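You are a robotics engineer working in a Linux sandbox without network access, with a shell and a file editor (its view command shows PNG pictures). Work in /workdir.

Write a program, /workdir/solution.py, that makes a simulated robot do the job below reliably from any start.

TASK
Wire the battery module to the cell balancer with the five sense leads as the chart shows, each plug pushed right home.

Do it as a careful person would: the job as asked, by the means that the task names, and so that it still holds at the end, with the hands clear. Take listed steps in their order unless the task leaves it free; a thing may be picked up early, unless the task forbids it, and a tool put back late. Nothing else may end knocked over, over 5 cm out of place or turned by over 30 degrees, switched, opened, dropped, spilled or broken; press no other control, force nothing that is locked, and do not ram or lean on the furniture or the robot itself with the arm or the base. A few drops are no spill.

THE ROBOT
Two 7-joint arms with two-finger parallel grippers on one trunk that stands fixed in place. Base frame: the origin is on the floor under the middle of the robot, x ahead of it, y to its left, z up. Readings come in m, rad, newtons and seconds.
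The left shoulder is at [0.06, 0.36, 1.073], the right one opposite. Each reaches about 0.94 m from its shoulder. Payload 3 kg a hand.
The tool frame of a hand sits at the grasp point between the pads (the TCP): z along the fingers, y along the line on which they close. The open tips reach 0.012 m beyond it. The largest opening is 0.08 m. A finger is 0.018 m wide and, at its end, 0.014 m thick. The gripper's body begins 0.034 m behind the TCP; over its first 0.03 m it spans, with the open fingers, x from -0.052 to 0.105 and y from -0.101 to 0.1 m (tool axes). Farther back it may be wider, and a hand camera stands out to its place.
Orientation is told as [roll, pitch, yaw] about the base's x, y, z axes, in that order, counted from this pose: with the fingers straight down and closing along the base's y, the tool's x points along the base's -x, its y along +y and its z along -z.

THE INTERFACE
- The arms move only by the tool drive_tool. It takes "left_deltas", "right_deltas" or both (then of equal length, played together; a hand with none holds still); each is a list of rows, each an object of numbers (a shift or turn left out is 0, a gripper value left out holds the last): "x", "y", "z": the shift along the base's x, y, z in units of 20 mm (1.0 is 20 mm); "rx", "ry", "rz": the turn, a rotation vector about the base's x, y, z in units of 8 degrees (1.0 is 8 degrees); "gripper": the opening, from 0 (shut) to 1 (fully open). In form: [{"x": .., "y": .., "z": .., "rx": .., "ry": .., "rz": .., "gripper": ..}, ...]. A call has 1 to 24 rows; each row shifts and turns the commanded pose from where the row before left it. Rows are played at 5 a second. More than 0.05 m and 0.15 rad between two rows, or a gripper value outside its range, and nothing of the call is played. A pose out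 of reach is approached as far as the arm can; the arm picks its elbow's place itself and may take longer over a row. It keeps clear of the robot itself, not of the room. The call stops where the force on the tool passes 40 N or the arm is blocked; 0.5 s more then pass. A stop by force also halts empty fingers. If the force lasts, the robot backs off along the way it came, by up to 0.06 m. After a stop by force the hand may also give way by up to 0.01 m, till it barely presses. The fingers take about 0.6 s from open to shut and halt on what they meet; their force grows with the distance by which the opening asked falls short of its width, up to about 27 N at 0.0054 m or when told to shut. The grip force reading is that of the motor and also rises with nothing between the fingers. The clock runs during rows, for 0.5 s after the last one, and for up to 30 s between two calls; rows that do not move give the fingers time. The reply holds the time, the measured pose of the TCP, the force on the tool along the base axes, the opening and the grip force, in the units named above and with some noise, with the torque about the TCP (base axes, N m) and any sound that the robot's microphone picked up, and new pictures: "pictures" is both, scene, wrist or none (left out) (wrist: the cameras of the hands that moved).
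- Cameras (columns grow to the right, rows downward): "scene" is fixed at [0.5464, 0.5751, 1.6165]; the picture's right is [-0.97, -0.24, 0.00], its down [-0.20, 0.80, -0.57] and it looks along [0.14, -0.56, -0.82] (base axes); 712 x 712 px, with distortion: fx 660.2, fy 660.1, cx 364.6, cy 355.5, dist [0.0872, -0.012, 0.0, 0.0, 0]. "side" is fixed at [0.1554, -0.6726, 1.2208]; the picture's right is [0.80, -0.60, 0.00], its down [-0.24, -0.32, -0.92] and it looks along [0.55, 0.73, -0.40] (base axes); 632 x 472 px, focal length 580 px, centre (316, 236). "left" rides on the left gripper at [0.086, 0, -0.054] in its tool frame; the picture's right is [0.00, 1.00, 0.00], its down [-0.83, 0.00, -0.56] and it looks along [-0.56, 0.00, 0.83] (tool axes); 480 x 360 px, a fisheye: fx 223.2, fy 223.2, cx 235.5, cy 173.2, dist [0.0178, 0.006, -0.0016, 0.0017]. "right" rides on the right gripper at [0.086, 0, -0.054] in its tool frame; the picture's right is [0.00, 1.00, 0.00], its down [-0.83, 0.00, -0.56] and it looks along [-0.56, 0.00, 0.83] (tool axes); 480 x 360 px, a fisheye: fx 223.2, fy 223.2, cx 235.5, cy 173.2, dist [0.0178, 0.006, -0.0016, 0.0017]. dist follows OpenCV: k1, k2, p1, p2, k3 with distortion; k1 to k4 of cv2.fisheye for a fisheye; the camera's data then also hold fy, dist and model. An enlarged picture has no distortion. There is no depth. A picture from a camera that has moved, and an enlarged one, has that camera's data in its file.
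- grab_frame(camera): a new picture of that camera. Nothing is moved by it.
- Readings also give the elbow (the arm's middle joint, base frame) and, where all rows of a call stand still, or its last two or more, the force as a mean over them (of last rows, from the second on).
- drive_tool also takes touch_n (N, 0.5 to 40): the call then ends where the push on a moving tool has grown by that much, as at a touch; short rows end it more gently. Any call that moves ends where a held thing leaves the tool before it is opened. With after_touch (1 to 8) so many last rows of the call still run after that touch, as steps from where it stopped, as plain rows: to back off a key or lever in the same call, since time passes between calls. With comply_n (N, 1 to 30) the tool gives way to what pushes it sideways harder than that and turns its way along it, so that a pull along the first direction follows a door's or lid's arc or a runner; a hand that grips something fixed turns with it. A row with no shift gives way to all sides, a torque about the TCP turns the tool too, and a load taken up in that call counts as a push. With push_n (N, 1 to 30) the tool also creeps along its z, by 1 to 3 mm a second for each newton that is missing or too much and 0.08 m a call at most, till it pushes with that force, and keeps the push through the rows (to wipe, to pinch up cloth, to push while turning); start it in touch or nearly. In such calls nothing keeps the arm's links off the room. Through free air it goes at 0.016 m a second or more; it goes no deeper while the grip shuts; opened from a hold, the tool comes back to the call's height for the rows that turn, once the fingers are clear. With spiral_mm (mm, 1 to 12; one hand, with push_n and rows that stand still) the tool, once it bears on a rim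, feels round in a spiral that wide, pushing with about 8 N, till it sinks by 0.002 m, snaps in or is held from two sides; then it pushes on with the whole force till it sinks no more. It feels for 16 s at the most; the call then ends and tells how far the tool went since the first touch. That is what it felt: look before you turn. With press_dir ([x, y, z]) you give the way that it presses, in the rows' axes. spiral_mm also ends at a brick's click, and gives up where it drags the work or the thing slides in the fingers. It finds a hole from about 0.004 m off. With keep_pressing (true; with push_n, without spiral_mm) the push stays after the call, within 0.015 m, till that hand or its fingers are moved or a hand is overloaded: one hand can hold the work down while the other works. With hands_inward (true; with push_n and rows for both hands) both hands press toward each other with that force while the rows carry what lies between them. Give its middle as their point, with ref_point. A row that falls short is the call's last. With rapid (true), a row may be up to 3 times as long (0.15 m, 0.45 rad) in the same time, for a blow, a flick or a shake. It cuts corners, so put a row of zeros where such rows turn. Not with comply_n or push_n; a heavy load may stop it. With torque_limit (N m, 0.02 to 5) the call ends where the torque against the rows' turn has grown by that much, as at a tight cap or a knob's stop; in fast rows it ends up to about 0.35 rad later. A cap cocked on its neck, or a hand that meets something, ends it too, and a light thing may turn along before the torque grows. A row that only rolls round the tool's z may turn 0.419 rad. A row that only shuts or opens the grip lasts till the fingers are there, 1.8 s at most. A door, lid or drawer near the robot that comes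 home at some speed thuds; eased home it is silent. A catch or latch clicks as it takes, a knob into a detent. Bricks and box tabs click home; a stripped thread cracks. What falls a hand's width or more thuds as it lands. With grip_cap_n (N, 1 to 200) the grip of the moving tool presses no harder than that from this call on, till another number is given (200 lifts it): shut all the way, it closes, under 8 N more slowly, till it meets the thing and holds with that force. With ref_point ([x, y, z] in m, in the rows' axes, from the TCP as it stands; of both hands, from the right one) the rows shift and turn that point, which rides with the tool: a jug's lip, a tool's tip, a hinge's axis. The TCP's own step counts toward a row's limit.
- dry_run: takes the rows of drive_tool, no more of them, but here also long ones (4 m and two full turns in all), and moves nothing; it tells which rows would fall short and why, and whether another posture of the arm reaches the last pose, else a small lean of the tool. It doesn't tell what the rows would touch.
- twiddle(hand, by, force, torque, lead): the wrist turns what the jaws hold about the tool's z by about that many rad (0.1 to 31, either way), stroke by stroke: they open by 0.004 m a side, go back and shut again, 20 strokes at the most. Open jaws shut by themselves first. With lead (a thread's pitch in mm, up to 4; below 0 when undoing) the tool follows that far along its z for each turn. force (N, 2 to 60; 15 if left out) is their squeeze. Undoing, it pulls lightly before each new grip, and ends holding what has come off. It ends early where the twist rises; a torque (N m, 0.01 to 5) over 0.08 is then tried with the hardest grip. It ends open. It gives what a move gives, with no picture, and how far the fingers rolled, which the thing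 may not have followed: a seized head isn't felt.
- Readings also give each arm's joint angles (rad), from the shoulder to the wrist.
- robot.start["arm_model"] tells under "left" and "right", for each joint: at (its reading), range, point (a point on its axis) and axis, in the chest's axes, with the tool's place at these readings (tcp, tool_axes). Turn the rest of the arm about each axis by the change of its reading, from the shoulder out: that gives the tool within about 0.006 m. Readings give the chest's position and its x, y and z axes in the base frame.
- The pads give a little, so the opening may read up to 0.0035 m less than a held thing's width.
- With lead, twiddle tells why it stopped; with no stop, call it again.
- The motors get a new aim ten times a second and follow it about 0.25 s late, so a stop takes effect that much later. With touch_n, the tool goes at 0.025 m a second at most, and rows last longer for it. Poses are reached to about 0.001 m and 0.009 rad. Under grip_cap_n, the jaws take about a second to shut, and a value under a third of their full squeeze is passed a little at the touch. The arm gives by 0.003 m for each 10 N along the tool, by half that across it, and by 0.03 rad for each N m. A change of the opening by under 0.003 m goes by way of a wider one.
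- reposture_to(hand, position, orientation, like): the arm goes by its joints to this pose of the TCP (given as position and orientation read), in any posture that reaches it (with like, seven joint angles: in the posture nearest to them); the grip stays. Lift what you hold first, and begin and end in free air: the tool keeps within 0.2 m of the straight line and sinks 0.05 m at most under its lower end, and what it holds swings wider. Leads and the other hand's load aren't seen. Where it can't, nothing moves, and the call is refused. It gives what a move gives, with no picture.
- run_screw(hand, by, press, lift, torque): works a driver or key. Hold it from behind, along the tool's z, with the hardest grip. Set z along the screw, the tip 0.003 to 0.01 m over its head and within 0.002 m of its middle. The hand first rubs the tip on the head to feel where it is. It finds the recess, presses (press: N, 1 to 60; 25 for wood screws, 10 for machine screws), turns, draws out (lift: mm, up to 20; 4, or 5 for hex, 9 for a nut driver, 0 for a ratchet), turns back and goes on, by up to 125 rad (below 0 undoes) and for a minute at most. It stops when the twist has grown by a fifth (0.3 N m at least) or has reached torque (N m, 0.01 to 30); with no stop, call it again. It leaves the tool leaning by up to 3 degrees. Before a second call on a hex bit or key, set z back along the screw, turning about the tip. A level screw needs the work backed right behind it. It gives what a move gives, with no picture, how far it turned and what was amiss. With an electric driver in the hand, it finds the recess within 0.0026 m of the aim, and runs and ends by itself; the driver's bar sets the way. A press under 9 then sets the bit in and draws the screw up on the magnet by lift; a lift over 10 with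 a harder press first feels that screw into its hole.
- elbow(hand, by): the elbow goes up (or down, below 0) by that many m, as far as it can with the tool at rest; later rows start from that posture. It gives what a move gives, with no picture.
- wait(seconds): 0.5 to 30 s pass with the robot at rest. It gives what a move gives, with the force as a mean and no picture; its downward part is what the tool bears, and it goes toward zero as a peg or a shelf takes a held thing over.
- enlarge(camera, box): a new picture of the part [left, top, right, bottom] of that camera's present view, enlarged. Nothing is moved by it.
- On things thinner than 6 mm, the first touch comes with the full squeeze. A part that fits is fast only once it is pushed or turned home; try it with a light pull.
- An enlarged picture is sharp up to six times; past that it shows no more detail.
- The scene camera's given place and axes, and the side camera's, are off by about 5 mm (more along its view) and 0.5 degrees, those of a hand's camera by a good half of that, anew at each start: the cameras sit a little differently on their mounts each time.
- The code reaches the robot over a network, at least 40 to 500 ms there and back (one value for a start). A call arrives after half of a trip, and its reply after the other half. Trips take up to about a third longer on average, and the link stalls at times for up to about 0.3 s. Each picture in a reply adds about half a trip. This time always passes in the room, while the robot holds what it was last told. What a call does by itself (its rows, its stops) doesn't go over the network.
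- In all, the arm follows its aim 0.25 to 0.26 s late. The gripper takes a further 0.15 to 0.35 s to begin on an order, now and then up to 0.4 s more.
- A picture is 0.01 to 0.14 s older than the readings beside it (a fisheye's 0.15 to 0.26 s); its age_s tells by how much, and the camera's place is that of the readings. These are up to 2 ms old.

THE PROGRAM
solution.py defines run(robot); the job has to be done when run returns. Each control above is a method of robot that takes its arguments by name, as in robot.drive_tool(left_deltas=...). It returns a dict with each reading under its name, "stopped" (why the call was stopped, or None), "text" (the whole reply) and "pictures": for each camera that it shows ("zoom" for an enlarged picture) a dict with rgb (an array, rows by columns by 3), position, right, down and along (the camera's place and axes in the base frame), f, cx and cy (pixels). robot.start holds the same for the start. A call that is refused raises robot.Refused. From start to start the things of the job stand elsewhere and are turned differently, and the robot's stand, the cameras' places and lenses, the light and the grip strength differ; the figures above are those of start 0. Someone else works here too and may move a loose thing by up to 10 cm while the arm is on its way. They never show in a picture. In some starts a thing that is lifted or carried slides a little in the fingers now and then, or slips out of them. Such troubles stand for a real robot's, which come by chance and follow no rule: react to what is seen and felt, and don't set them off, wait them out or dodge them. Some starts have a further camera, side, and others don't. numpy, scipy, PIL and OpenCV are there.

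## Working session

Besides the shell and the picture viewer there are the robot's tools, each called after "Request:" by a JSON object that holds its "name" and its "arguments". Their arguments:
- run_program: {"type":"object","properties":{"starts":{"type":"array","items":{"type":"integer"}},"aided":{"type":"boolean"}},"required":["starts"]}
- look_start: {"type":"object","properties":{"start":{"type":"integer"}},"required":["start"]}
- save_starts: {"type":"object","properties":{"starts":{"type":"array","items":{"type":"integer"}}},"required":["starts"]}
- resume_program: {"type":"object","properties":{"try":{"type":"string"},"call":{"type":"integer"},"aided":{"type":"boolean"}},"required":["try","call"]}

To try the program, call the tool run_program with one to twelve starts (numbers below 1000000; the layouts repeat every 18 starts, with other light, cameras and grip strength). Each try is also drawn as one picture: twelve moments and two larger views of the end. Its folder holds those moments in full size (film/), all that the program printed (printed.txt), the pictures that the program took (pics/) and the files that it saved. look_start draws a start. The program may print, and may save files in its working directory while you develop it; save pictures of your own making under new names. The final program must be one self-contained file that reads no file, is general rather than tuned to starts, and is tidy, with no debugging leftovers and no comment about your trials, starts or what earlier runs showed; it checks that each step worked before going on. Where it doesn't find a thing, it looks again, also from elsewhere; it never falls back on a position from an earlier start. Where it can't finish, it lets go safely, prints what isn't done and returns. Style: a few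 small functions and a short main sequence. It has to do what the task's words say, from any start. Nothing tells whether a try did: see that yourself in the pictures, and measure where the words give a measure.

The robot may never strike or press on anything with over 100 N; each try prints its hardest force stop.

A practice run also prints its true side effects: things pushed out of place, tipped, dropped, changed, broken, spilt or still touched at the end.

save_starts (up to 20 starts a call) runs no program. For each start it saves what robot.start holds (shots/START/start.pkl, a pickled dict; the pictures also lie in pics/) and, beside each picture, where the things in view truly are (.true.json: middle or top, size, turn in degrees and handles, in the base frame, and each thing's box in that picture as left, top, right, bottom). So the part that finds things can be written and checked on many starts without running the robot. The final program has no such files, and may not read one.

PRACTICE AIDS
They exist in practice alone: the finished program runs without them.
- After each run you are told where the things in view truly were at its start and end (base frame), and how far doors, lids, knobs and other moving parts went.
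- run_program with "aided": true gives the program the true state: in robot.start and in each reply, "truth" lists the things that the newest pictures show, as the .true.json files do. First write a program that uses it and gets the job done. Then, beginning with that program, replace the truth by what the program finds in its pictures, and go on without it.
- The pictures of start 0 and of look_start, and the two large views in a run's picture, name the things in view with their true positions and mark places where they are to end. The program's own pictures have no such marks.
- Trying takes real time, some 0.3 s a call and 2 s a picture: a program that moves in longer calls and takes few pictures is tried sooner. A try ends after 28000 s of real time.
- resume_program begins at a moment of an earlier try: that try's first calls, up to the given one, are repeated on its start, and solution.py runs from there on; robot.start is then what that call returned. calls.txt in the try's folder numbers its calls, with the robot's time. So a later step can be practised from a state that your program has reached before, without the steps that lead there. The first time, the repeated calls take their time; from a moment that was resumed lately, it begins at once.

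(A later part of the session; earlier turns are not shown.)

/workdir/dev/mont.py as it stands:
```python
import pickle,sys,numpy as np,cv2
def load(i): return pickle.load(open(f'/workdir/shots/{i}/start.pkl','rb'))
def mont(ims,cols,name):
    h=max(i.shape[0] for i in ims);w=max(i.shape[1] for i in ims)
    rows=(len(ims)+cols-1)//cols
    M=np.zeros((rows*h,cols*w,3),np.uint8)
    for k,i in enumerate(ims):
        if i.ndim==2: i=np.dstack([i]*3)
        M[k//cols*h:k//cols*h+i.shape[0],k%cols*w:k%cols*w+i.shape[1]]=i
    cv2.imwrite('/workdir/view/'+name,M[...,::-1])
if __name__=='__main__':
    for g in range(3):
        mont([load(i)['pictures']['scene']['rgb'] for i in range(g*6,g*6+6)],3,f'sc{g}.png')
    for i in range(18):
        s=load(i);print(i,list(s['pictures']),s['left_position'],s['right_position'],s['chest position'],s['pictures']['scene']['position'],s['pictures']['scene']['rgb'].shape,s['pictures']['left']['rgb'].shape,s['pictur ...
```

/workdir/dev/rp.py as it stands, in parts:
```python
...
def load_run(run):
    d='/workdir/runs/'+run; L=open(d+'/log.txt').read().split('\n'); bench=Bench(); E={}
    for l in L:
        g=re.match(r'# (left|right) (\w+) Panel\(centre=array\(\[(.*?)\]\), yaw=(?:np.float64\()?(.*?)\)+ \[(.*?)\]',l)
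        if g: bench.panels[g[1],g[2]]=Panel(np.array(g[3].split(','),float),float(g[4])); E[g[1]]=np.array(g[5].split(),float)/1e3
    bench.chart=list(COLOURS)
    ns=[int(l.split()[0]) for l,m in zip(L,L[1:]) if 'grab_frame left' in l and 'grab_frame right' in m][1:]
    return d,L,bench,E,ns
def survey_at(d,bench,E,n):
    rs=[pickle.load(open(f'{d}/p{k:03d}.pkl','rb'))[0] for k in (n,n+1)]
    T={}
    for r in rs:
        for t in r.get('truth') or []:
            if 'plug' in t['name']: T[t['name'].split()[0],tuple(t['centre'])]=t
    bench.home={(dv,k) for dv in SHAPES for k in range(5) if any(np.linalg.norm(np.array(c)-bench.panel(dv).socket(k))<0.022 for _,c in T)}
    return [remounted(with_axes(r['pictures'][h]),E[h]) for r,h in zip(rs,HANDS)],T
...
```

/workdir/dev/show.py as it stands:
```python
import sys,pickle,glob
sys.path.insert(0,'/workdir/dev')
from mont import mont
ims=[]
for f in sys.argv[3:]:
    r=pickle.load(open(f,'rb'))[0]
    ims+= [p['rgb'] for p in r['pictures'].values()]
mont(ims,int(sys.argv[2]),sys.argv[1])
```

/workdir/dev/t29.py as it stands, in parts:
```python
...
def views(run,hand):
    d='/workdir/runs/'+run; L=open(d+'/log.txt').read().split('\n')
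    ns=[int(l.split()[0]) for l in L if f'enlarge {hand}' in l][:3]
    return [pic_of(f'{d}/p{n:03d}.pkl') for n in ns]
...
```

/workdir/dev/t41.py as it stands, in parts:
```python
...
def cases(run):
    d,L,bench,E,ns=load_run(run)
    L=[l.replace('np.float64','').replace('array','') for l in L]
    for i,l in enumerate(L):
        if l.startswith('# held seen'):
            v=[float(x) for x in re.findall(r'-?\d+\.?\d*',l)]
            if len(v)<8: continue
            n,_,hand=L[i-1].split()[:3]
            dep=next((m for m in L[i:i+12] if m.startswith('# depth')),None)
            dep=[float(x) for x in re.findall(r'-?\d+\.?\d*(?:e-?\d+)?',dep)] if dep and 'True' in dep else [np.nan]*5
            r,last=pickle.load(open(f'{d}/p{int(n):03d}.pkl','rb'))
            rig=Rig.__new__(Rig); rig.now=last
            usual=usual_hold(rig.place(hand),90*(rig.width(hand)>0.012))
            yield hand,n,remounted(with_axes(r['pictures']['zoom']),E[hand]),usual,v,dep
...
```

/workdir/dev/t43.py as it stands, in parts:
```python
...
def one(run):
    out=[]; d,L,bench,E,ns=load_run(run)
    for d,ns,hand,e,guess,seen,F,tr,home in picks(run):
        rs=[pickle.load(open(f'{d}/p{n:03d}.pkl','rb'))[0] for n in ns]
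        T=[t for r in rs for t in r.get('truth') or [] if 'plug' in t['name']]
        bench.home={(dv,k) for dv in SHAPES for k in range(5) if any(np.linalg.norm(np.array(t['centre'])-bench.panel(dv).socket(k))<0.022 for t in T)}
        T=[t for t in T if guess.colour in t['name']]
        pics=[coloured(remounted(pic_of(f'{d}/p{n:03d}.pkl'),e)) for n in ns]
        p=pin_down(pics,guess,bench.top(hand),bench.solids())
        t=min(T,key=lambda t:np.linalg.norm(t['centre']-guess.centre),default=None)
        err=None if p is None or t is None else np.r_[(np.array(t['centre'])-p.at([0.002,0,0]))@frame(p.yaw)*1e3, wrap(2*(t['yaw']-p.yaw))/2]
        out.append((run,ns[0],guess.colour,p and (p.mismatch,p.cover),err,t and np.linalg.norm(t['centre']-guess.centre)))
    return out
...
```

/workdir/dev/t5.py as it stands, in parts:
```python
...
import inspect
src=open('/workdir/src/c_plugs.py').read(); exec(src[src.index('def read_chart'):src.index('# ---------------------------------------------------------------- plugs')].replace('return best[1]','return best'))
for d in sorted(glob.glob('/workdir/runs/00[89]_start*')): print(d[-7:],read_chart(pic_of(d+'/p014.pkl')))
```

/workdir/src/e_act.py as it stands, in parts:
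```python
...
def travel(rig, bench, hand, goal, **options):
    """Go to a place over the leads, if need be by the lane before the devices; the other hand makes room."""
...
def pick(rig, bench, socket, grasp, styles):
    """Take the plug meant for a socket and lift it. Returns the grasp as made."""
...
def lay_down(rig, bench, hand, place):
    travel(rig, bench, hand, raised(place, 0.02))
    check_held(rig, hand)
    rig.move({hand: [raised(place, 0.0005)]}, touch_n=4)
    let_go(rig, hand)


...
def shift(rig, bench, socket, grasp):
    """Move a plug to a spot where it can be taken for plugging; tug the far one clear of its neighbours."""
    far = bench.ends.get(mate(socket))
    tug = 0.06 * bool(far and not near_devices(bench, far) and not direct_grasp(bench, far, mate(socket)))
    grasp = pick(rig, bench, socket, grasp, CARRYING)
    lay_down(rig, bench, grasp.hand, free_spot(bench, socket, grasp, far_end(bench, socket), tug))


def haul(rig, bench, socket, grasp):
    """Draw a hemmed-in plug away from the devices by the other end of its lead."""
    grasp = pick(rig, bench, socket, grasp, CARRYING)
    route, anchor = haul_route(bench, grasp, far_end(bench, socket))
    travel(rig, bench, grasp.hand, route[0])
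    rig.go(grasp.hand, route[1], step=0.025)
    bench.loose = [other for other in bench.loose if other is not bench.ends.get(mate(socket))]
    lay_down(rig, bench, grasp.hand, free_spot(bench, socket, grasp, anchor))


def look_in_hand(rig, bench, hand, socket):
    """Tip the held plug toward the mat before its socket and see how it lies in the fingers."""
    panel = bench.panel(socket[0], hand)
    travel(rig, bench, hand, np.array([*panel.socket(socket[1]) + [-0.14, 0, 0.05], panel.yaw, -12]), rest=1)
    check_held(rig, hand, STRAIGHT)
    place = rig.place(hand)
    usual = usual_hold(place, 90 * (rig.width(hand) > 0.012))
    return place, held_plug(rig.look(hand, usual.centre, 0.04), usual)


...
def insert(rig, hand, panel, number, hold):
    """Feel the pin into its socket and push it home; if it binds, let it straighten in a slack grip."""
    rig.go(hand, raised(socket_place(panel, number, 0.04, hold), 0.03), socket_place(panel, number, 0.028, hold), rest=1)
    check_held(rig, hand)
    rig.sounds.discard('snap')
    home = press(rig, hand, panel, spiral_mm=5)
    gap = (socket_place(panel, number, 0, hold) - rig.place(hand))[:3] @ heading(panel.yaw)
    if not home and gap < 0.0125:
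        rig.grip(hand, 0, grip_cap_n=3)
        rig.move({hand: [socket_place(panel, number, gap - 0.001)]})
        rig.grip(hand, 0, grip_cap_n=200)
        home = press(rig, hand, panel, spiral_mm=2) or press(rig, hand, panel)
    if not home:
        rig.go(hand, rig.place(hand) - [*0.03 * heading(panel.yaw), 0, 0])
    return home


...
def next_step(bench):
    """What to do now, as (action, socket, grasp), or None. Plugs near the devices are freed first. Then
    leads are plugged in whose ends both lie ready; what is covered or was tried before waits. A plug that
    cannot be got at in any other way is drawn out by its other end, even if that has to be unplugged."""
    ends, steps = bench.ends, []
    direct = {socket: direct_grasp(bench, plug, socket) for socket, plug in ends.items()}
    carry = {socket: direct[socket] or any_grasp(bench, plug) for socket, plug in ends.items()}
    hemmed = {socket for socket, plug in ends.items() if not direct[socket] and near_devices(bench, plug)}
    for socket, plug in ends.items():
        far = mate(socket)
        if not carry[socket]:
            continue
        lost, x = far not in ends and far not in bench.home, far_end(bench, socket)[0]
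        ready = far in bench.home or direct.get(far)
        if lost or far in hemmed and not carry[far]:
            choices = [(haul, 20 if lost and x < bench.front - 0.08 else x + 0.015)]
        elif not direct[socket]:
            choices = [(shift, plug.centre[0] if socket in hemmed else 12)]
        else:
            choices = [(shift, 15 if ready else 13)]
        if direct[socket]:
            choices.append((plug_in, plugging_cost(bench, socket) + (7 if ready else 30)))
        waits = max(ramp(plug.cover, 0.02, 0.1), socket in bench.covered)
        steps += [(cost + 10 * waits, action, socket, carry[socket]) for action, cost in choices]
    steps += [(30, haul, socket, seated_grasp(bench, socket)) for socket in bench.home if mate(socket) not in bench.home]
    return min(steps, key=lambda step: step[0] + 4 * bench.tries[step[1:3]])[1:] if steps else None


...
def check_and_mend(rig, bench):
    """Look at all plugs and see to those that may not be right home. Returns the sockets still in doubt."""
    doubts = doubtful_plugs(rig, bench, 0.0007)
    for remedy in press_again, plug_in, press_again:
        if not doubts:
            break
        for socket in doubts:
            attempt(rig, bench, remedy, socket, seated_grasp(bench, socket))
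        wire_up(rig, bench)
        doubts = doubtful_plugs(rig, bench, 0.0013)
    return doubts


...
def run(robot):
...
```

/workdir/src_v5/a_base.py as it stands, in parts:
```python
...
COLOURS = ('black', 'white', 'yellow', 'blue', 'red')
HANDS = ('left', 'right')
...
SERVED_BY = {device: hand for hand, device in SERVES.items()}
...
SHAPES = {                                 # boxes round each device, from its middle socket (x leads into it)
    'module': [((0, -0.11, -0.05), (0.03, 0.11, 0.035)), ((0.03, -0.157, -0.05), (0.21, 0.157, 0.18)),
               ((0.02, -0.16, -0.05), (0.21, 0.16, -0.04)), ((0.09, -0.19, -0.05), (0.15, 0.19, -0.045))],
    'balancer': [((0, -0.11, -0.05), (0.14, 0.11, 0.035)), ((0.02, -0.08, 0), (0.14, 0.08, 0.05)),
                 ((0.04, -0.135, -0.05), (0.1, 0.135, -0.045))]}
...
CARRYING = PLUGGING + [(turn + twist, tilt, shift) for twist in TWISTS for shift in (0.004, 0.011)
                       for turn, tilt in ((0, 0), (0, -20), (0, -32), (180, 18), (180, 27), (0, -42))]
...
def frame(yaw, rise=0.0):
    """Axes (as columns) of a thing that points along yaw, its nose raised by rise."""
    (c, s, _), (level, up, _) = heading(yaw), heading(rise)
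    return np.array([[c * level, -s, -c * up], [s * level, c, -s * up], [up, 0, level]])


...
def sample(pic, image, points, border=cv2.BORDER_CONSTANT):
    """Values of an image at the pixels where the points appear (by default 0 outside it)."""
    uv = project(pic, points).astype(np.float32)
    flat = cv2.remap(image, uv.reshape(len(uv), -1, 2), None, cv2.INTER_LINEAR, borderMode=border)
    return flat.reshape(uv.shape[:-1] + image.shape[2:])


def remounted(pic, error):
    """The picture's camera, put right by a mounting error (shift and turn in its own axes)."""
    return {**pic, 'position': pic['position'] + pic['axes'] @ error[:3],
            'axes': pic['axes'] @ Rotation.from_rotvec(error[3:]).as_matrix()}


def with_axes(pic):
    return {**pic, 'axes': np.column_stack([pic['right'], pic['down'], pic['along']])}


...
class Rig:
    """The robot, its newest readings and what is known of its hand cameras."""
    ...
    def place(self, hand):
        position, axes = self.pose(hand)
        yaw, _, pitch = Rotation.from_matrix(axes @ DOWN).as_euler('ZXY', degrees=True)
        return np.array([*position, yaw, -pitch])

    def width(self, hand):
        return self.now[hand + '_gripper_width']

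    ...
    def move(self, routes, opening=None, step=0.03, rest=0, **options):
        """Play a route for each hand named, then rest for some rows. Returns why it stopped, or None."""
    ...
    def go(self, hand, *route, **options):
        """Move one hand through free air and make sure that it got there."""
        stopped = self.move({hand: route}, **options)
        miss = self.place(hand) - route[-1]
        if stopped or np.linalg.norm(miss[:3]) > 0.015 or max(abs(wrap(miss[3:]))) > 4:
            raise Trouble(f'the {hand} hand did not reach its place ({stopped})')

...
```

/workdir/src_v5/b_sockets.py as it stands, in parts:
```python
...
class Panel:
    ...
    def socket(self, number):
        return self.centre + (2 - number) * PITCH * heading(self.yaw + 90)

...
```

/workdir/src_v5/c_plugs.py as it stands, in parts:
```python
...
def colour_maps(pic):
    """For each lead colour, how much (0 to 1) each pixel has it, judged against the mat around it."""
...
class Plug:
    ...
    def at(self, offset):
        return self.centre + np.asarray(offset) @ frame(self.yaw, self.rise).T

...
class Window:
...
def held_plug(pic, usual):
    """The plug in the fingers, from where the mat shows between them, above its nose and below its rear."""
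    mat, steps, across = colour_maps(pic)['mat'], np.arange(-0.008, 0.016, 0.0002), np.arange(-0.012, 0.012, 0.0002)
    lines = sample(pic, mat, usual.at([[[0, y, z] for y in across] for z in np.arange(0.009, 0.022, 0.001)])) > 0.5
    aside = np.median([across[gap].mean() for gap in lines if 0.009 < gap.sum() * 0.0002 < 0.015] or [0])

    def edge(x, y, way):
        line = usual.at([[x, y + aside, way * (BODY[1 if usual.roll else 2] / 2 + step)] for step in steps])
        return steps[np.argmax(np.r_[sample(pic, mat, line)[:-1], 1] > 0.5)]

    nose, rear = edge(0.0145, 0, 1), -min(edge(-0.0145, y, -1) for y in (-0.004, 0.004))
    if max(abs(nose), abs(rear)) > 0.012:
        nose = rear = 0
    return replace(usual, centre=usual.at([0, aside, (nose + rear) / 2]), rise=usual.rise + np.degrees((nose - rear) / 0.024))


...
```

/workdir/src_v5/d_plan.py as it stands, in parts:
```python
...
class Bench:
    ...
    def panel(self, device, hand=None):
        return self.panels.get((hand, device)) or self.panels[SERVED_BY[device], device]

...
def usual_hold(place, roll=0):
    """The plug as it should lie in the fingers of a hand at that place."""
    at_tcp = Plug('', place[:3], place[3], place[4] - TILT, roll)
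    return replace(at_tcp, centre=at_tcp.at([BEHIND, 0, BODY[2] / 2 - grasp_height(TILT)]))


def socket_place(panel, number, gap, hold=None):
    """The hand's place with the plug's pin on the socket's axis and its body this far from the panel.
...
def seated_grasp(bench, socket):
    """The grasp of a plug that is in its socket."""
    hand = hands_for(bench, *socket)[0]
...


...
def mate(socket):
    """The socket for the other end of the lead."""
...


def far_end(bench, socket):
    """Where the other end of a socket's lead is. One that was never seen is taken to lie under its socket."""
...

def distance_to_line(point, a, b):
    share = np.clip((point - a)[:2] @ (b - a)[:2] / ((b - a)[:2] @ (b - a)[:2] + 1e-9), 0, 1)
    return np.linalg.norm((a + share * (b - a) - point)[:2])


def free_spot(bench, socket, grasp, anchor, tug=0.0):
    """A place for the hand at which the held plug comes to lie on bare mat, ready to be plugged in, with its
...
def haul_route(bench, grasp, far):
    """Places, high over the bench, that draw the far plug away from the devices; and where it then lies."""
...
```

View /workdir/view/a.png

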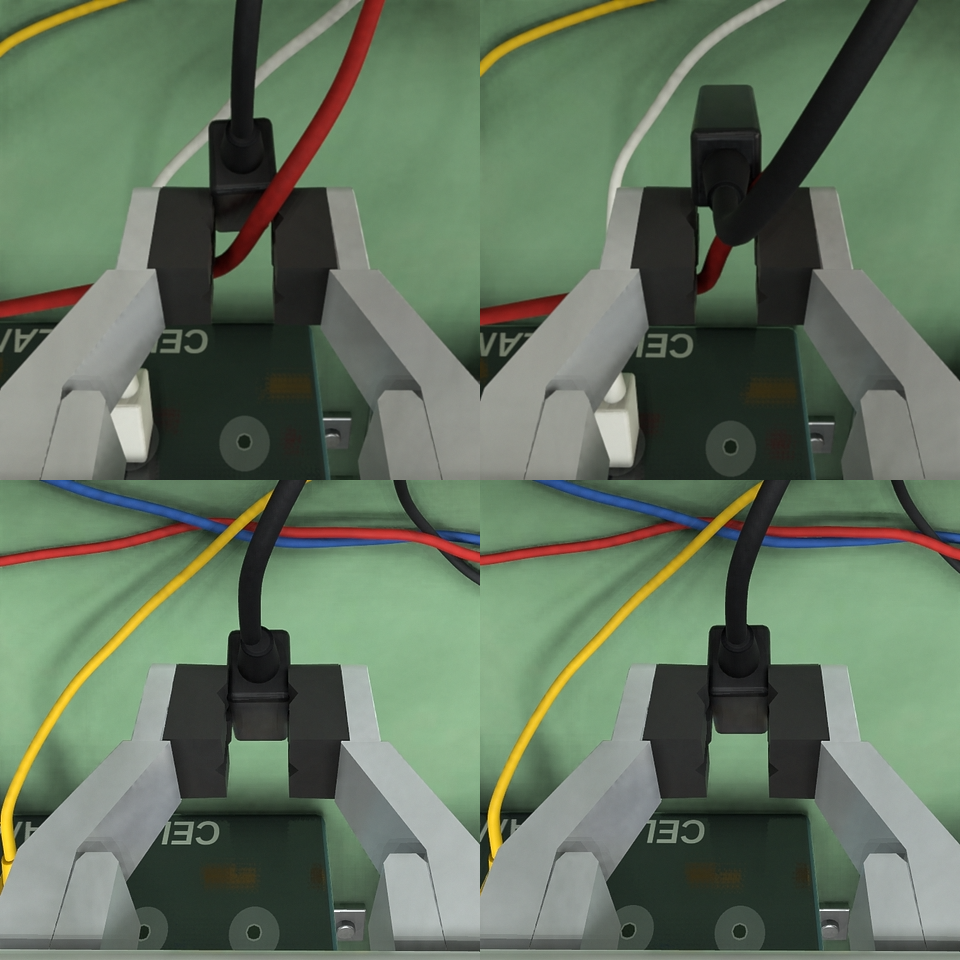

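```bash
cd /workdir && cp -r src src_v6 && cat dev/use.py dev/rp.py dev/devwrap.py mk.sh; ls dev; sed -n 1,30p dev/t53.py
```

```text
import sys,glob,json,pickle,time,os
sys.path.insert(0,'/workdir/dev')
from mont import mont
for f in sorted(glob.glob('/workdir/src/*.py')): exec(compile(open(f).read(),f,'exec'))
np.set_printoptions(precision=3,suppress=True,linewidth=200)
def pic_of(f):
    r=pickle.load(open(f,'rb'))[0]; return with_axes(list(r['pictures'].values())[0])
def truth(n):
    T={}
    for f in glob.glob(f'/workdir/shots/{n%18}/pics/*.true.json'):
        for t in json.load(open(f))['things']:
            if 'plug' in t['name']: T[(t['name'].split()[0],tuple(t['centre']))]=t
    return T
def NOTE(*a): print(*(f'{x.colour}{(x.centre*1e3).round(1)} y{x.yaw:.1f} p{x.rise:.1f} r{x.roll:.0f} c{x.cover:.2f} m{x.mismatch:.2f}' if isinstance(x, Plug) else x for x in a))
"""replay of a run's surveys"""
from use import *
import re,ast
def load_run(run):
    d='/workdir/runs/'+run; L=open(d+'/log.txt').read().split('\n'); bench=Bench(); E={}
    for l in L:
        g=re.match(r'# (left|right) (\w+) Panel\(centre=array\(\[(.*?)\]\), yaw=(?:np.float64\()?(.*?)\)+ \[(.*?)\]',l)
        if g: bench.panels[g[1],g[2]]=Panel(np.array(g[3].split(','),float),float(g[4])); E[g[1]]=np.array(g[5].split(),float)/1e3
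    bench.chart=list(COLOURS)
    ns=[int(l.split()[0]) for l,m in zip(L,L[1:]) if 'grab_frame left' in l and 'grab_frame right' in m][1:]
    return d,L,bench,E,ns
def survey_at(d,bench,E,n):
    rs=[pickle.load(open(f'{d}/p{k:03d}.pkl','rb'))[0] for k in (n,n+1)]
    T={}
    for r in rs:
        for t in r.get('truth') or []:
            if 'plug' in t['name']: T[t['name'].split()[0],tuple(t['centre'])]=t
    bench.home={(dv,k) for dv in SHAPES for k in range(5) if any(np.linalg.norm(np.array(c)-bench.panel(dv).socket(k))<0.022 for _,c in T)}
    return [remounted(with_axes(r['pictures'][h]),E[h]) for r,h in zip(rs,HANDS)],T
def one(run):
    d,L,bench,E,ns=load_run(run); out=[]
    for n in ns:
        pics,T=survey_at(d,bench,E,n); seen=set(); line=[]
        for h,pic in zip(HANDS,pics):
            pic=coloured(pic)
            for p in find_plugs(pic,np.array([bench.front-0.06,pic['position'][1],bench.top(h)]),(0.44,0.7),bench.solids()):
                dd,k=min(((np.linalg.norm(np.array(k[1])[:2]-p.centre[:2]),k) for k in T if k[0]==p.colour),default=(1,None))
                if dd>0.02: line.append(f'FALSE {h[0]} {p.colour} {p.centre[:2]} m{p.mismatch:.2f} c{p.cover:.2f}')
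                else:
                    seen.add(k); out.append((p.mismatch,p.cover))
        line+=[f'MISS {k[0]} {k[1]}' for k in T if k not in seen and k[1][2]<0.775 and not any(k2[0]==k[0] and np.linalg.norm(np.subtract(k2[1],k[1]))<0.004 for k2 in seen)]
        if line: print(run,n,' | '.join(line),flush=True)
    print(run,len(ns),'surveys; true mismatch',np.percentile(out,[50,90,97,100],axis=0).T,flush=True)
if __name__=='__main__':
    from multiprocessing import Pool
    cv2.setNumThreads(1)
    Pool(2).map(one,sys.argv[1:],1)

import pickle, time
class Spy:
    """Development only: logs every call and keeps the pictures."""
    def __init__(s, robot):
        s._r = robot; s.start = robot.start; s.Refused = robot.Refused; s.n = 0; s.tag = ''; s.truth = None; s.last = robot.start
        s.count = Counter(); s.log = open('log.txt', 'w')
    def note(s, *a):
        s.log.write(' '.join(str(x) for x in a) + '\n'); s.log.flush()
    def __getattr__(s, name):
        f = getattr(s._r, name)
        def call(**kw):
            r = f(**kw); s.n += 1
            if 'left_position' in r: s.last = r
            if r.get('pictures'): s.truth = r.get('truth')
            if r.get('pictures'):
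                pickle.dump((r, s.last), open(f'p{s.n:03d}.pkl', 'wb')); s.note(s.n, name, kw.get('camera'), kw.get('box'))
            elif 'left_position' in r:
                hs = [h for h in HANDS if h + '_deltas' in kw] or HANDS
                extra = [l for l in r['text'].split('\n') if not l.startswith(('left', 'right', 'chest', 'time_s'))]
                for h in hs:
                    o = np.degrees(r[h + '_orientation']).round(1)
                    s.note(s.n, r['time_s'], name[:5], h[0], len(kw.get(h + '_deltas', [])), r[h + '_position'], o.tolist(), 'F', r[h + '_contact_force'], 'w', r[h + '_gripper_width'], 'q', np.round(r[h + '_joint angles'], 1).tolist(), *extra)
            else: s.note(s.n, name, r['text'].replace('\n', ' | '))
            return r
        return call
np.set_printoptions(precision=4, suppress=True, linewidth=200)
#!/bin/bash
cd /workdir; cat src/*.py dev/devwrap.py dev/tail.py $1 > solution.py; python3 -c "import ast;ast.parse(open('solution.py').read())"
base.py
cal.pkl
cam.py
devwrap.py
e1.py
e2.py
e3.py
e4.py
e5.py
e6.py
e7.py
e8.py
held.py
held_new.py
lg.sh
lib0.py
mkres.py
mont.py
res.py
rp.py
show.py
sum.sh
sv.py
t1.py
t10.py
t11.py
t12.py
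t13.py
t14.py
t15.py
t16.py
t17.py
t18.py
t19.py
t2.py
t20.py
t21.py
t22.py
t23.py
t24.py
t25.py
t26.py
t27.py
t28.py
t29.py
t3.py
t30.py
t31.py
t32.py
t33.py
t34.py
t4.py
t40.py
t41.py
t42.py
t43.py
t44.py
t45.py
t46.py
t47.py
t48.py
t49.py
t5.py
t50.py
t51.py
t52.py
t53.py
t6.py
t7.py
t8.py
t9.py
t_col.py
t_dim.py
t_sock.py
tail.py
tr.py
use.py
x1.py
ym.pkl
from rp import *
def one(run):
    d='/workdir/runs/'+run
    L=open(d+'/log.txt').read().split('\n')
    out=[]; last={h:[] for h in HANDS}; rng=np.random.default_rng(1); first={}
    for l in L:
        g=re.match(r'(\d+) enlarge (\w+)',l)
        if g: last[g[2]].append(int(g[1]))
        g=re.match(r'(\d+) grab_frame (\w+)',l)
        if g: first[g[2]]=int(g[1])
        g=re.match(r'# (left|right) (\w+) Panel\(centre=array\(\[(.*?)\]\), yaw=(?:np.float64\()?(.*?)\)+ \[(.*?)\]',l)
        if g:
            pics=[pic_of(f'{d}/p{k:03d}.pkl') for k in last[g[1]][-3:]]
            c=np.array(g[3].split(','),float)
            p=find_panel(pic_of(f'{d}/p{first[g[1]]:03d}.pkl'),g[2]) if SERVES[g[1]]==g[2] else Panel(c,0)
            r=[fit_panel(pics,g[2],Panel(p.centre+o,p.yaw+y)) for o,y in [([0,0,0],0)]+[(rng.normal(0,0.003,3)*[1,1,0.5],rng.normal(0,1.5)) for _ in range(4)]]
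            out.append(f'{g[1][0]}{g[2][0]}{((p.centre-c)[:2]*1e3).round().astype(int)}:'+','.join('.' if x[2]<0.4 else f'{x[2]:.1f}' for x in r)+f' {1e3*np.ptp([x[0].centre for x in r],axis=0).max():.1f}')
    return run[-3:]+' '+' | '.join(out)
if __name__=='__main__':
    from multiprocessing import Pool
    cv2.setNumThreads(1)
    print(*Pool(2).map(one,sys.argv[1:],1),sep='\n')
```

```bash
cd /workdir && diff -r src src_v6 && echo same; cat > dev/t54.py <<'E'
"""leads across empty sockets in the surveys"""
from rp import *
def across(bench,pic,socket,colour):
    strips = bench.panel(socket[0]).socket(socket[1]) + [[[-0.004, y, z] for z in np.arange(-0.016, 0.014, 0.001)] for y in (-0.013, 0.013)]
    share = sample(pic, pic['maps'][colour], strips)
    return min(share.max(1) - np.median(share, 1))
def one(run):
    d,L,bench,E,ns=load_run(run); out=[]; tot=0
    home=set(); at={}; cur=None; n=0
    for l in L:
        if l[:1].isdigit(): n=int(l.split()[0]); at[n]=set(home)
        g=re.match(r"# STEP \('(\w+)', (\d)\) (\w+)",l)
        if g: cur=(g[1],int(g[2])); home.discard(cur)
        if l.startswith('# depth') and l.rstrip().endswith('True'): home.add(cur)
        g=re.match(r"# PRESSED \('(\w+)', (\d)\) False",l)
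        if g: home.discard((g[1],int(g[2])))
    for n in ns[:40]:
        if not at[n]: continue
        pics,_=survey_at(d,bench,E,n); pics=dict(zip(HANDS,map(coloured,pics)))
        for s in product(SHAPES,range(5)):
            if s in at[n]: continue
            for o in at[n]:
                if o[0]==s[0]:
                    v=across(bench,pics[SERVED_BY[s[0]]],s,COLOURS[o[1]]); tot+=1
                    if v>0.15: out.append(f'{n}:{s[0][0]}{s[1]}x{COLOURS[o[1]][:3]}{v:.2f}')
    return f'{run[-3:]} {tot} '+' '.join(out)
if __name__=='__main__':
    from multiprocessing import Pool
    cv2.setNumThreads(1)
    print(*Pool(2).map(one,sys.argv[1:],1),sep='\n')
E
cd dev && time python3 t54.py $(cd ../runs; ls -d 026* 025_start336) | cut -c1-600
```

```text
same
336 142 150:m1xbla0.31 154:m1xbla0.17 158:m1xbla0.37
346 250 236:m3xbla0.21 244:m1xbla0.20 244:m3xbla0.16 262:m3xbla0.31 270:m3xwhi0.17 270:m3xbla0.18 289:m3xbla0.17 297:m3xwhi0.17 297:m3xbla0.18 316:m3xbla0.24 324:m3xbla0.16 324:m3xwhi0.18
347 88 
348 120 392:m3xbla0.21 408:m3xbla0.52 445:m3xbla0.36 458:m3xbla0.32
349 64 168:m1xbla0.55
350 100 221:m2xbla0.47
351 176 319:b0xred0.83 334:b0xred0.44 351:b0xred0.84 389:b0xred0.81 405:b0xred0.83 505:b0xred0.76 521:b0xred0.80 543:b0xred0.93 561:b0xred0.88 599:b0xred0.99 616:b0xred0.96 642:b0xred0.99 660:b0xred0.99 698:b0xred0.96 714:b0xred0.86 735:b0xred0.85 751:b0xred0.86 769:b0xred0.87
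352 68 
353 86 242:m2xbla0.34
354 46 150:m1xbla0.49
355 122 
356 60 
357 150 
real	0m16.095s
user	0m14.926s
sys	0m1.009s
```

```bash
cd /workdir && python3 - <<'E'
import re
def sub(f,a,b):
    s=open(f).read(); assert s.count(a)==1,(f,a); open(f,'w').write(s.replace(a,b))
sub('src/c_plugs.py','''    """The plug in the fingers, from where the mat shows between them, above its nose and below its rear."""
    mat, steps, across = colour_maps(pic)['mat'], np.arange(-0.008, 0.016, 0.0002), np.arange(-0.012, 0.012, 0.0002)
''','''    """The plug in the fingers, from where the mat or another lead shows between them, above its nose and
    below its rear."""
    maps, steps, across = colour_maps(pic), np.arange(-0.008, 0.016, 0.0002), np.arange(-0.012, 0.012, 0.0002)
    mat = sum(maps[name] for name in ('mat', *COLOURS[2:]) if name != usual.colour)
''')
sub('src/c_plugs.py','''    return replace(usual, centre=usual.at([0, aside, (nose + rear) / 2]), rise=usual.rise + np.degrees((nose - rear) / 0.024))
''','''    rise = usual.rise + np.degrees((nose - rear) / 0.024)
    return replace(usual, centre=usual.at([0, aside, (nose + rear) / 2]), rise=rise)
''')
sub('src/e_act.py','''    usual = usual_hold(place, 90 * (rig.width(hand) > 0.012))
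''','''    usual = replace(usual_hold(place, 90 * (rig.width(hand) > 0.012)), colour=bench.chart[socket[1]])
''')
sub('src/e_act.py','''    """Draw a hemmed-in plug away from the devices by the other end of its lead."""
    grasp = pick(rig, bench, socket, grasp, CARRYING)
    route, anchor = haul_route(bench, grasp, far_end(bench, socket))
    travel(rig, bench, grasp.hand, route[0])
    rig.go(grasp.hand, route[1], step=0.025)
    bench.loose = [other for other in bench.loose if other is not bench.ends.get(mate(socket))]
    lay_down(rig, bench, grasp.hand, free_spot(bench, socket, grasp, anchor))
''','''    """Draw a plug out by the other end of its lead: away from the devices, or if clear of them, along the bench."""
    grasp, anchor = pick(rig, bench, socket, grasp, CARRYING), far_end(bench, socket)
    tug = 0.1 * (anchor[0] < bench.front - 0.14)
    if not tug:
        route, anchor = haul_route(bench, grasp, anchor)
        travel(rig, bench, grasp.hand, route[0])
        rig.go(grasp.hand, route[1], step=0.025)
    bench.loose = [other for other in bench.loose if other is not bench.ends.get(mate(socket))]
    lay_down(rig, bench, grasp.hand, free_spot(bench, socket, grasp, anchor, tug))


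def make_way(rig, bench, socket, grasp):
    """Take out a plug whose lead lies across another socket, and let the other plugs go in before it."""
    for other in bench.ends:
        bench.tries[plug_in, other] = 0
    shift(rig, bench, socket, grasp)
''')
sub('src/e_act.py','''        rig.move({hand: [socket_place(panel, number, gap - 0.001)]})
''','''        rig.move({hand: [socket_place(panel, number, gap - 0.001)]}, touch_n=20)
''')
sub('src/e_act.py','''    steps += [(30, haul, socket, seated_grasp(bench, socket)) for socket in bench.home if mate(socket) not in bench.home]
''','''    for socket in bench.home:
        if any(lies_across(bench, socket, other) for other in ends if bench.tries[plug_in, other]):
            steps.append((0, make_way, socket, seated_grasp(bench, socket)))
        if mate(socket) not in bench.home:
            steps.append((30, haul, socket, seated_grasp(bench, socket)))
''')
sub('src/e_act.py','for remedy in press_again, plug_in, press_again:','for remedy in press_again, plug_in, shift, press_again:')
sub('src/d_plan.py','''def distance_to_line(point, a, b):''','''def lies_across(bench, socket, other):
    """Whether the lead from one socket is seen on both sides of another one, close before their panel."""
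    pic = bench.views[HANDS.index(SERVED_BY[other[0]])]
    strips = np.array([[[-0.004, y, z / 1000] for z in range(-16, 14)] for y in (-0.013, 0.013)])
    share = sample(pic, pic['maps'][bench.chart[socket[1]]], bench.panel(other[0]).socket(other[1]) + strips)
    return socket[0] == other[0] and min(share.max(1) - np.median(share, 1)) > 0.6


def distance_to_line(point, a, b):''')
E
cat > dev/t55.py <<'E'
"""held_plug with and without other leads as background"""
from rp import *
def one(run):
    d,L,bench,E,ns=load_run(run); out=[]; tot=0
    for l,m in zip(L,L[1:]):
        g=re.match(r"# STEP \('(\w+)', (\d)\) (\w+)",l)
        if g: col=COLOURS[int(g[2])]
        if m.startswith('# held seen'):
            n,hand=int(l.split()[0]),l.split()[2]
            if n>700: break
            r,now=pickle.load(open(f'{d}/p{n:03d}.pkl','rb'))
            rig=Rig.__new__(Rig); rig.now=now
            pic=remounted(with_axes(r['pictures']['zoom']),E[hand]); place=rig.place(hand)
            u=replace(usual_hold(place,90*(rig.width(hand)>0.012)),colour=col)
            s=held_plug(pic,u); new=np.r_[((s.centre-u.centre)@frame(u.yaw,u.rise)*1e3)[1:],s.rise-u.rise]
            g=re.match(r'# held seen \[(.*?)\] (\S+)',m); old=np.r_[np.array(g[1].split(),float)[1:],float(g[2])]; tot+=1
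            if (abs(new-old)>[0.4,0.4,1.5]).any(): out.append(f'\n   {n} {col} {old} -> {new.round(1)}')
    return f'{run[-3:]} {tot} '+' '.join(out)
if __name__=='__main__':
    from multiprocessing import Pool
    cv2.setNumThreads(1)
    print(*Pool(2).map(one,sys.argv[1:],1),sep=' | ')
E
cd dev && time python3 t55.py $(cd ../runs; ls -d 026* 025* 024*) | sed 's/  */ /g' | cut -c1-200 | head -60
```

```text
315 10 
 280 black [2.9 3.4 1. ] -> [ 2.8 -0.8 -19.1] | 323 10 
 239 red [0.8 0.3 1.4] -> [ 0.8 -3.1 -14.8] | 324 10 
 287 black [1.4 2.7 6.2] -> [ 1.5 -0.6 -9.5] | 325 10 | 326 10 | 327 10 | 328 10 | 329 10 
 263 yellow [ 1.4 -0. 0. ] -> [ 1.4 -3.9 4.3] 
 282 black [ 1. -2.5 -1.4] -> [ 1. 0.7 -16.7] | 330 12 
 327 blue [0.9 0.5 4.3] -> [ 0.8 -0.9 -2.4] | 331 10 | 332 10 | 333 10 | 334 10 | 335 10 
 185 yellow [-0.3 -2.9 7.2] -> [-0.3 -1.7 1.4] | 336 13 
 308 black [ 0.3 -1.4 9.5] -> [ 0.3 -5.4 -9.5] 
 318 black [ 0.5 -0.7 5.3] -> [ 0.5 -2.3 -2.4] 
 385 yellow [2.4 0. 0. ] -> [ 2.1 3.5 -21.5] 
 440 yellow [ 0.3 -3.9 -0.5] -> [ 0.3 -0. -38.2] | 337 10 | 338 10 | 339 10 | 340 10 | 341 10 | 342 10 | 343 10 | 344 11 
 421 yellow [-0.3 -1.8 1.9] -> [ -0.3 -4.6 -11.5] | 345 10 | 346 11 | 347 10 
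 287 black [ 1.5 4.1 -5.3] -> [ 1.5 5.5 -11.9] | 348 14 
 342 red [0.4 1.8 1. ] -> [ 2.2 4.9 -14.8] | 349 10 | 350 10 | 351 22 
 292 black [1.2 0.2 7.6] -> [ 1.2 -1.8 -1.9] | 352 10 | 353 10 | 354 10 | 355 10 | 356 10 | 357 10 
real	0m16.620s
user	0m14.591s
sys	0m3.081s
```

```bash
cd /workdir && python3 dev/show.py a.png 3 runs/*start315/p280.pkl runs/024_start323/p239.pkl runs/024_start324/p287.pkl runs/024_start329/p263.pkl runs/024_start329/p282.pkl runs/025_start344/p421.pkl runs/026_start347/p287.pkl runs/026_start348/p342.pkl runs/025_start336/p440.pkl 2>&1 | tail -2; ls -d runs/*start315; python3 -c "
import cv2; a=cv2.imread('/workdir/view/a.png'); print(a.shape); cv2.imwrite('/workdir/view/a.png',cv2.resize(a,None,fx=0.8,fy=0.8,interpolation=cv2.INTER_AREA))"
for x in "024_start315 280" "024_start323 239" "024_start324 287" "024_start329 263" "024_start329 282" "025_start344 421" "026_start347 287" "026_start348 342" "025_start336 440"; do set -- $x; echo "$x" $(awk -v a=$2 '/^[0-9]/{n=$1} n>=a && n<=a+9' runs/$1/log.txt | grep -o 'since the first touch: [^]]*]\|^# depth.*' | head -3 | sed 's/since the first touch//; s/  */ /g'); done
```

```text
runs/023_start315
runs/024_start315
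(1440, 1440, 3)
024_start315 280 : [0.0096, -0.0031, 0.0001] : [0.0042, -0.0003, 0.0004] # depth [-2.5932 0.8177 2.4926 -0.0227 0.2585] True
024_start323 239 : [0.0055, 0.0, 0.0004] # depth [-1.2265 0.2012 1.0244 0.6499 -1.556 ] True
024_start324 287 : [0.0078, -0.0013, 0.0066] : [0.0053, -0.0007, -0.0001] # depth [0.1034 0.0478 2.5797 0.1181 5.512 ] True
024_start329 263 : [0.0066, -0.0001, 0.0009] # depth [ 3.6725 0.6649 1.5832 0.0218 -1.6706] True
024_start329 282 : [0.0071, -0.0001, 0.0013] # depth [ 1.7021 0.9644 -0.5873 -0.0618 -2.5295] True
025_start344 421 : [0.0064, 0.0001, 0.0002] # depth [ 1.8672 0.6529 -0.3583 0.3067 -1.0193] True
026_start347 287 : [0.0096, 0.0002, 0.0021] # depth [-5.2329 0.3482 1.114 -0.2941 -2.6827] True
026_start348 342 : [0.0091, 0.0001, 0.0003] # depth [-0.3607 -0.0456 0.0036 0.2217 -1.0594] True
025_start336 440 : [0.0063, 0.0002, 0.0001] # depth [ 0.0164 0.024 0.4417 -0.3493 -1.5752] True
```

View /workdir/view/a.png

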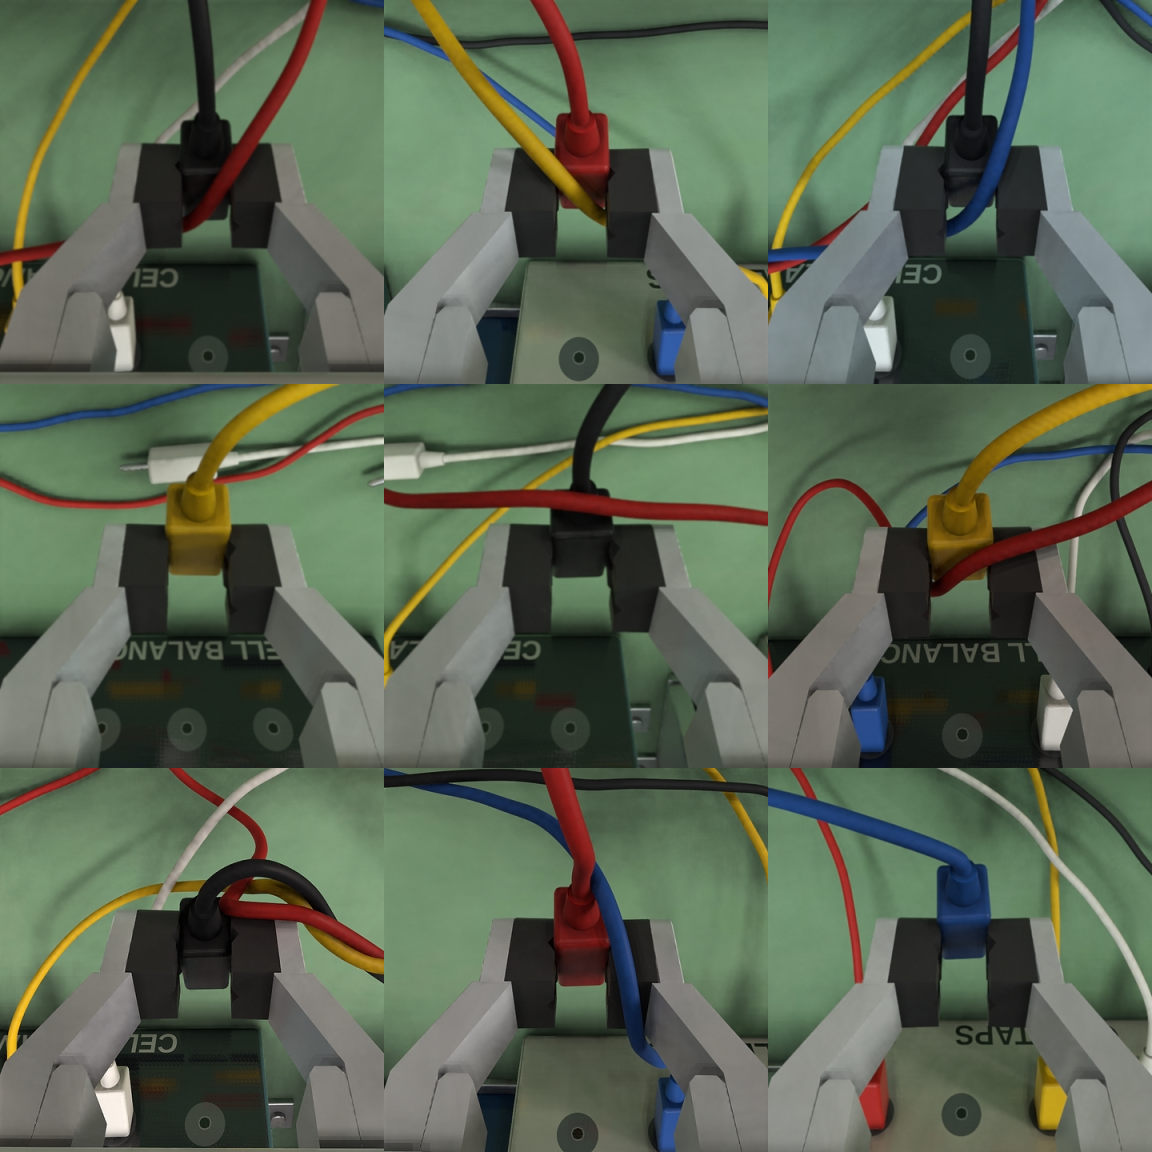

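```bash
cd /workdir && python3 - <<'E'
def sub(f,a,b):
    s=open(f).read(); assert s.count(a)==1,(f,a); open(f,'w').write(s.replace(a,b))
sub('src/c_plugs.py','''    """The plug in the fingers, from where the mat or another lead shows between them, above its nose and
    below its rear."""
''','''    """The plug in the fingers, from where the mat shows between them, above its nose and below its rear.
    An edge that another lead hides is taken to be as near its usual place as it can be."""
''')
sub('src/c_plugs.py','''    mat = sum(maps[name] for name in ('mat', *COLOURS[2:]) if name != usual.colour)
''','''    mat, foreign = maps['mat'], sum(maps[colour] for colour in COLOURS[2:] if colour != usual.colour)
''')
sub('src/c_plugs.py','''        return steps[np.argmax(np.r_[sample(pic, mat, line)[:-1], 1] > 0.5)]
''','''        end = steps[np.argmax(np.r_[sample(pic, mat, line)[:-1], 1] > 0.5)]
        hidden = (sample(pic, foreign, line) > 0.3) & (steps < end) & (steps > min(end - 0.006, 0))
        return np.clip(0, end - 0.0002 * hidden.sum(), end)
''')
E
cd dev && time python3 t55.py $(cd ../runs; ls -d 026* 025* 024* 023* 022*) | sed 's/  */ /g; s/| 3[0-9][0-9] 1[0-9] |/|/g; s/| 3[0-9][0-9] 1[0-9] |/|/g; s/| 3[0-9][0-9] 1[0-9] |/|/g' | cut -c1-200 | head -60
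```

```text
300 10 | 302 10 
 80 red [ 1. -1.3 6.2] -> [ 1. -0.2 1. ] | 305 0 | 310 10 
 337 white [2.4 2.4 1.9] -> [ 2.4 1. -4.8] | 317 10 | 315 10 
 280 black [2.9 3.4 1. ] -> [ 2.9 1.6 -7.6] | 324 10 
 287 black [1.4 2.7 6.2] -> [ 1.4 0.7 -3.3] | 329 10 
 282 black [ 1. -2.5 -1.4] -> [ 1. -1.4 -6.7] | 330 12 
 327 blue [0.9 0.5 4.3] -> [ 0.9 -0.2 1. ] | 335 10 
 185 yellow [-0.3 -2.9 7.2] -> [-0.3 -1.9 2.4] | 336 13 
 385 yellow [2.4 0. 0. ] -> [ 2.4 -0.6 -1.9] 
 440 yellow [ 0.3 -3.9 -0.5] -> [ 0.3 -2. -9.5] | 344 11 | 351 22 
 292 black [1.2 0.2 7.6] -> [ 1.2 -0.7 3.3] | 357 10 
real	0m20.015s
user	0m22.699s
sys	0m4.224s
```

```bash
cd /workdir && python3 - <<'E'
def sub(f,a,b):
    s=open(f).read(); assert s.count(a)==1,(f,a); open(f,'w').write(s.replace(a,b))
sub('src/c_plugs.py','''    An edge that another lead hides is taken to be as near its usual place as it can be."""''','''    Where another lead hides an edge, the plug is taken to lie as level as it can."""''')
sub('src/c_plugs.py','''        hidden = (sample(pic, foreign, line) > 0.3) & (steps < end) & (steps > min(end - 0.006, 0))
        return np.clip(0, end - 0.0002 * hidden.sum(), end)

    nose, rear = edge(0.0145, 0, 1), -min(edge(-0.0145, y, -1) for y in (-0.004, 0.004))
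''','''        hidden = (sample(pic, foreign, line) > 0.3) & (abs(steps - end + 0.003) < 0.003)
        return sorted([way * end, way * (end - 0.0002 * hidden.sum())])

    noses, rears = edge(0.0145, 0, 1), max(edge(-0.0145, y, -1) for y in (-0.004, 0.004))
    nose = np.clip(rears[0], *noses)
    rear = np.clip(nose, *rears)
''')
E
cd dev && time python3 t55.py $(cd ../runs; ls -d 026* 025* 024* 023* 022*) | sed 's/  */ /g; s/| 3[0-9][0-9] 1[0-9] |/|/g; s/| 3[0-9][0-9] 1[0-9] |/|/g; s/| 3[0-9][0-9] 1[0-9] |/|/g' | cut -c1-200 | head -60; sed -n '/^def held_plug/,/^def tail/p' ../src/c_plugs.py
```

```text
300 10 | 302 10 
 80 red [ 1. -1.3 6.2] -> [ 1. -0.4 1.9] | 305 0 | 310 10 
 337 white [2.4 2.4 1.9] -> [2.4 2. 0. ] | 317 10 | 324 10 
 287 black [1.4 2.7 6.2] -> [1.4 1.4 0. ] | 330 12 
 327 blue [0.9 0.5 4.3] -> [ 0.9 -0.4 0. ] | 335 10 
 185 yellow [-0.3 -2.9 7.2] -> [-0.3 -1.9 2.4] | 336 13 
 308 black [ 0.3 -1.4 9.5] -> [ 0.3 -3.4 0. ] 
 318 black [ 0.5 -0.7 5.3] -> [ 0.5 -1.8 0. ] | 344 11 
 421 yellow [-0.3 -1.8 1.9] -> [-0.3 -2.2 0. ] | 351 22 
 292 black [1.2 0.2 7.6] -> [ 1.2 -1.4 0. ] | 357 10 
def held_plug(pic, usual):
    """The plug in the fingers, from where the mat shows between them, above its nose and below its rear.
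    Where another lead hides an edge, the plug is taken to lie as level as it can."""
    maps, steps, across = colour_maps(pic), np.arange(-0.008, 0.016, 0.0002), np.arange(-0.012, 0.012, 0.0002)
    mat, foreign = maps['mat'], sum(maps[colour] for colour in COLOURS[2:] if colour != usual.colour)
    lines = sample(pic, mat, usual.at([[[0, y, z] for y in across] for z in np.arange(0.009, 0.022, 0.001)])) > 0.5
    aside = np.median([across[gap].mean() for gap in lines if 0.009 < gap.sum() * 0.0002 < 0.015] or [0])

    def edge(x, y, way):
        line = usual.at([[x, y + aside, way * (BODY[1 if usual.roll else 2] / 2 + step)] for step in steps])
        end = steps[np.argmax(np.r_[sample(pic, mat, line)[:-1], 1] > 0.5)]
        hidden = (sample(pic, foreign, line) > 0.3) & (abs(steps - end + 0.003) < 0.003)
        return sorted([way * end, way * (end - 0.0002 * hidden.sum())])

    noses, rears = edge(0.0145, 0, 1), max(edge(-0.0145, y, -1) for y in (-0.004, 0.004))
    nose = np.clip(rears[0], *noses)
    rear = np.clip(nose, *rears)
    if max(abs(nose), abs(rear)) > 0.012:
        nose = rear = 0
    rise = usual.rise + np.degrees((nose - rear) / 0.024)
    return replace(usual, centre=usual.at([0, aside, (nose + rear) / 2]), rise=rise)


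def tail(pic, image, plug):
real	0m15.164s
user	0m21.462s
sys	0m4.245s
```

```bash
cd /workdir && cat dev/mkres.py; cat dev/res.py | cut -c1-200; sed -n 314,322p runs/026_start351/calls.txt | cut -c1-150; awk '/^[0-9]/{n=$1} n>=316 && n<=321' runs/026_start351/log.txt | cut -c1-140
```

```text
"""mkres.py RUN 'body' : extra file that restores what the run knew and then runs body"""
import sys,re
txt=open(f'/workdir/runs/{sys.argv[1]}/log.txt').read()
out=['def run(robot):','    global SPY','    robot = SPY = Spy(robot)',
"    robot.start = {**robot.wait(seconds=0.5), 'pictures': {h: robot.grab_frame(camera=h)['pictures'][h] for h in HANDS}}",
'    rig, bench = Rig(robot), Bench(chart=list(COLOURS))']
for g in re.finditer(r'# (left|right) (\w+) Panel\(centre=array\(\[(.*?)\]\), yaw=(?:np.float64\()?(.*?)\)+ \[(.*?)\]',txt):
    out.append(f"    bench.panels['{g[1]}','{g[2]}'] = Panel(np.array([{g[3]}]), {g[4]}); rig.error['{g[1]}'] = np.array([{','.join(g[5].split())}]) / 1e3")
    out.append(f"    NOTE('{g[1]}', '{g[2]}', bench.panels['{g[1]}','{g[2]}'], rig.error['{g[1]}'] * 1e3, 0)")
out+=['    '+l for l in sys.argv[2].split('\n')]
open('/workdir/dev/res.py','w').write('\n'.join(out)+'\n')
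def run(robot):
    """a whole job, then a plug is pulled out and dropped at the panel's foot"""
    global SPY
    robot = SPY = Spy(robot)
    rig, bench = Rig(robot), Bench()
    locate_devices(rig, bench); look_at_chart(rig, bench); wire_up(rig, bench)
    print('first', check_and_mend(rig, bench), len(bench.home), dict(SPY.count))
    for socket in ('balancer', 2), ('module', 1):
        NOTE('SABOTAGE', socket)
        grasp = seated_grasp(bench, socket)
        unplug(rig, bench, socket, grasp)
        x, y, z, yaw, tilt = rig.place(grasp.hand)
        rig.move({grasp.hand: [[x + 0.01, y + 0.01, z - 0.025, yaw, tilt]]}, touch_n=5)
        let_go(rig, grasp.hand)
        bench.home.add(socket); bench.tries.clear()
        print('after', socket, check_and_mend(rig, bench), len(bench.home), dict(SPY.count))
    stand_clear(rig)
314 722.8 s drive_tool
315 723.8 s drive_tool
316 725.0 s drive_tool
317 726.1 s drive_tool
318 729.6 s drive_tool
319 729.7 s grab_frame
320 732.6 s grab_frame
321 736.0 s drive_tool
322 736.1 s enlarge
316 725.0 drive r 1 [0.5928, -0.0571, 0.8359] [0.3, -17.1, -94.7] F [-0.3, -0.1, 0.7] w 0.0332 q [1.3, 0.8, -0.8, 1.8, 0.4, 1.0, 2.0]
317 726.1 drive r 2 [0.5915, -0.0572, 0.8841] [0.3, -17.0, -94.7] F [-0.1, 0.5, 0.3] w 0.0332 q [1.4, 0.8, -0.9, 1.8, 0.4, 1.0, 2.0]
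318 729.6 drive r 14 [0.5949, -0.1245, 0.9308] [-0.1, -10.2, 0.2] F [0.0, -0.6, -0.2] w 0.0332 q [1.1, 0.3, -0.6, 2.2, 0.2, 0.5, 0.3]
319 grab_frame left None
320 grab_frame right None
# ends b0(190,-126,-43)0
# STEP ('balancer', 0) plug_in right (0, 18.0, -0.005)
321 736.0 drive r 9 [0.5374, -0.1096, 0.8687] [0.2, -9.5, -43.3] F [-0.2, 0.8, 0.9] w 0.0231 q [1.3, 0.4, -0.8, 2.3, 0.3, 0.5, 1.1]
```

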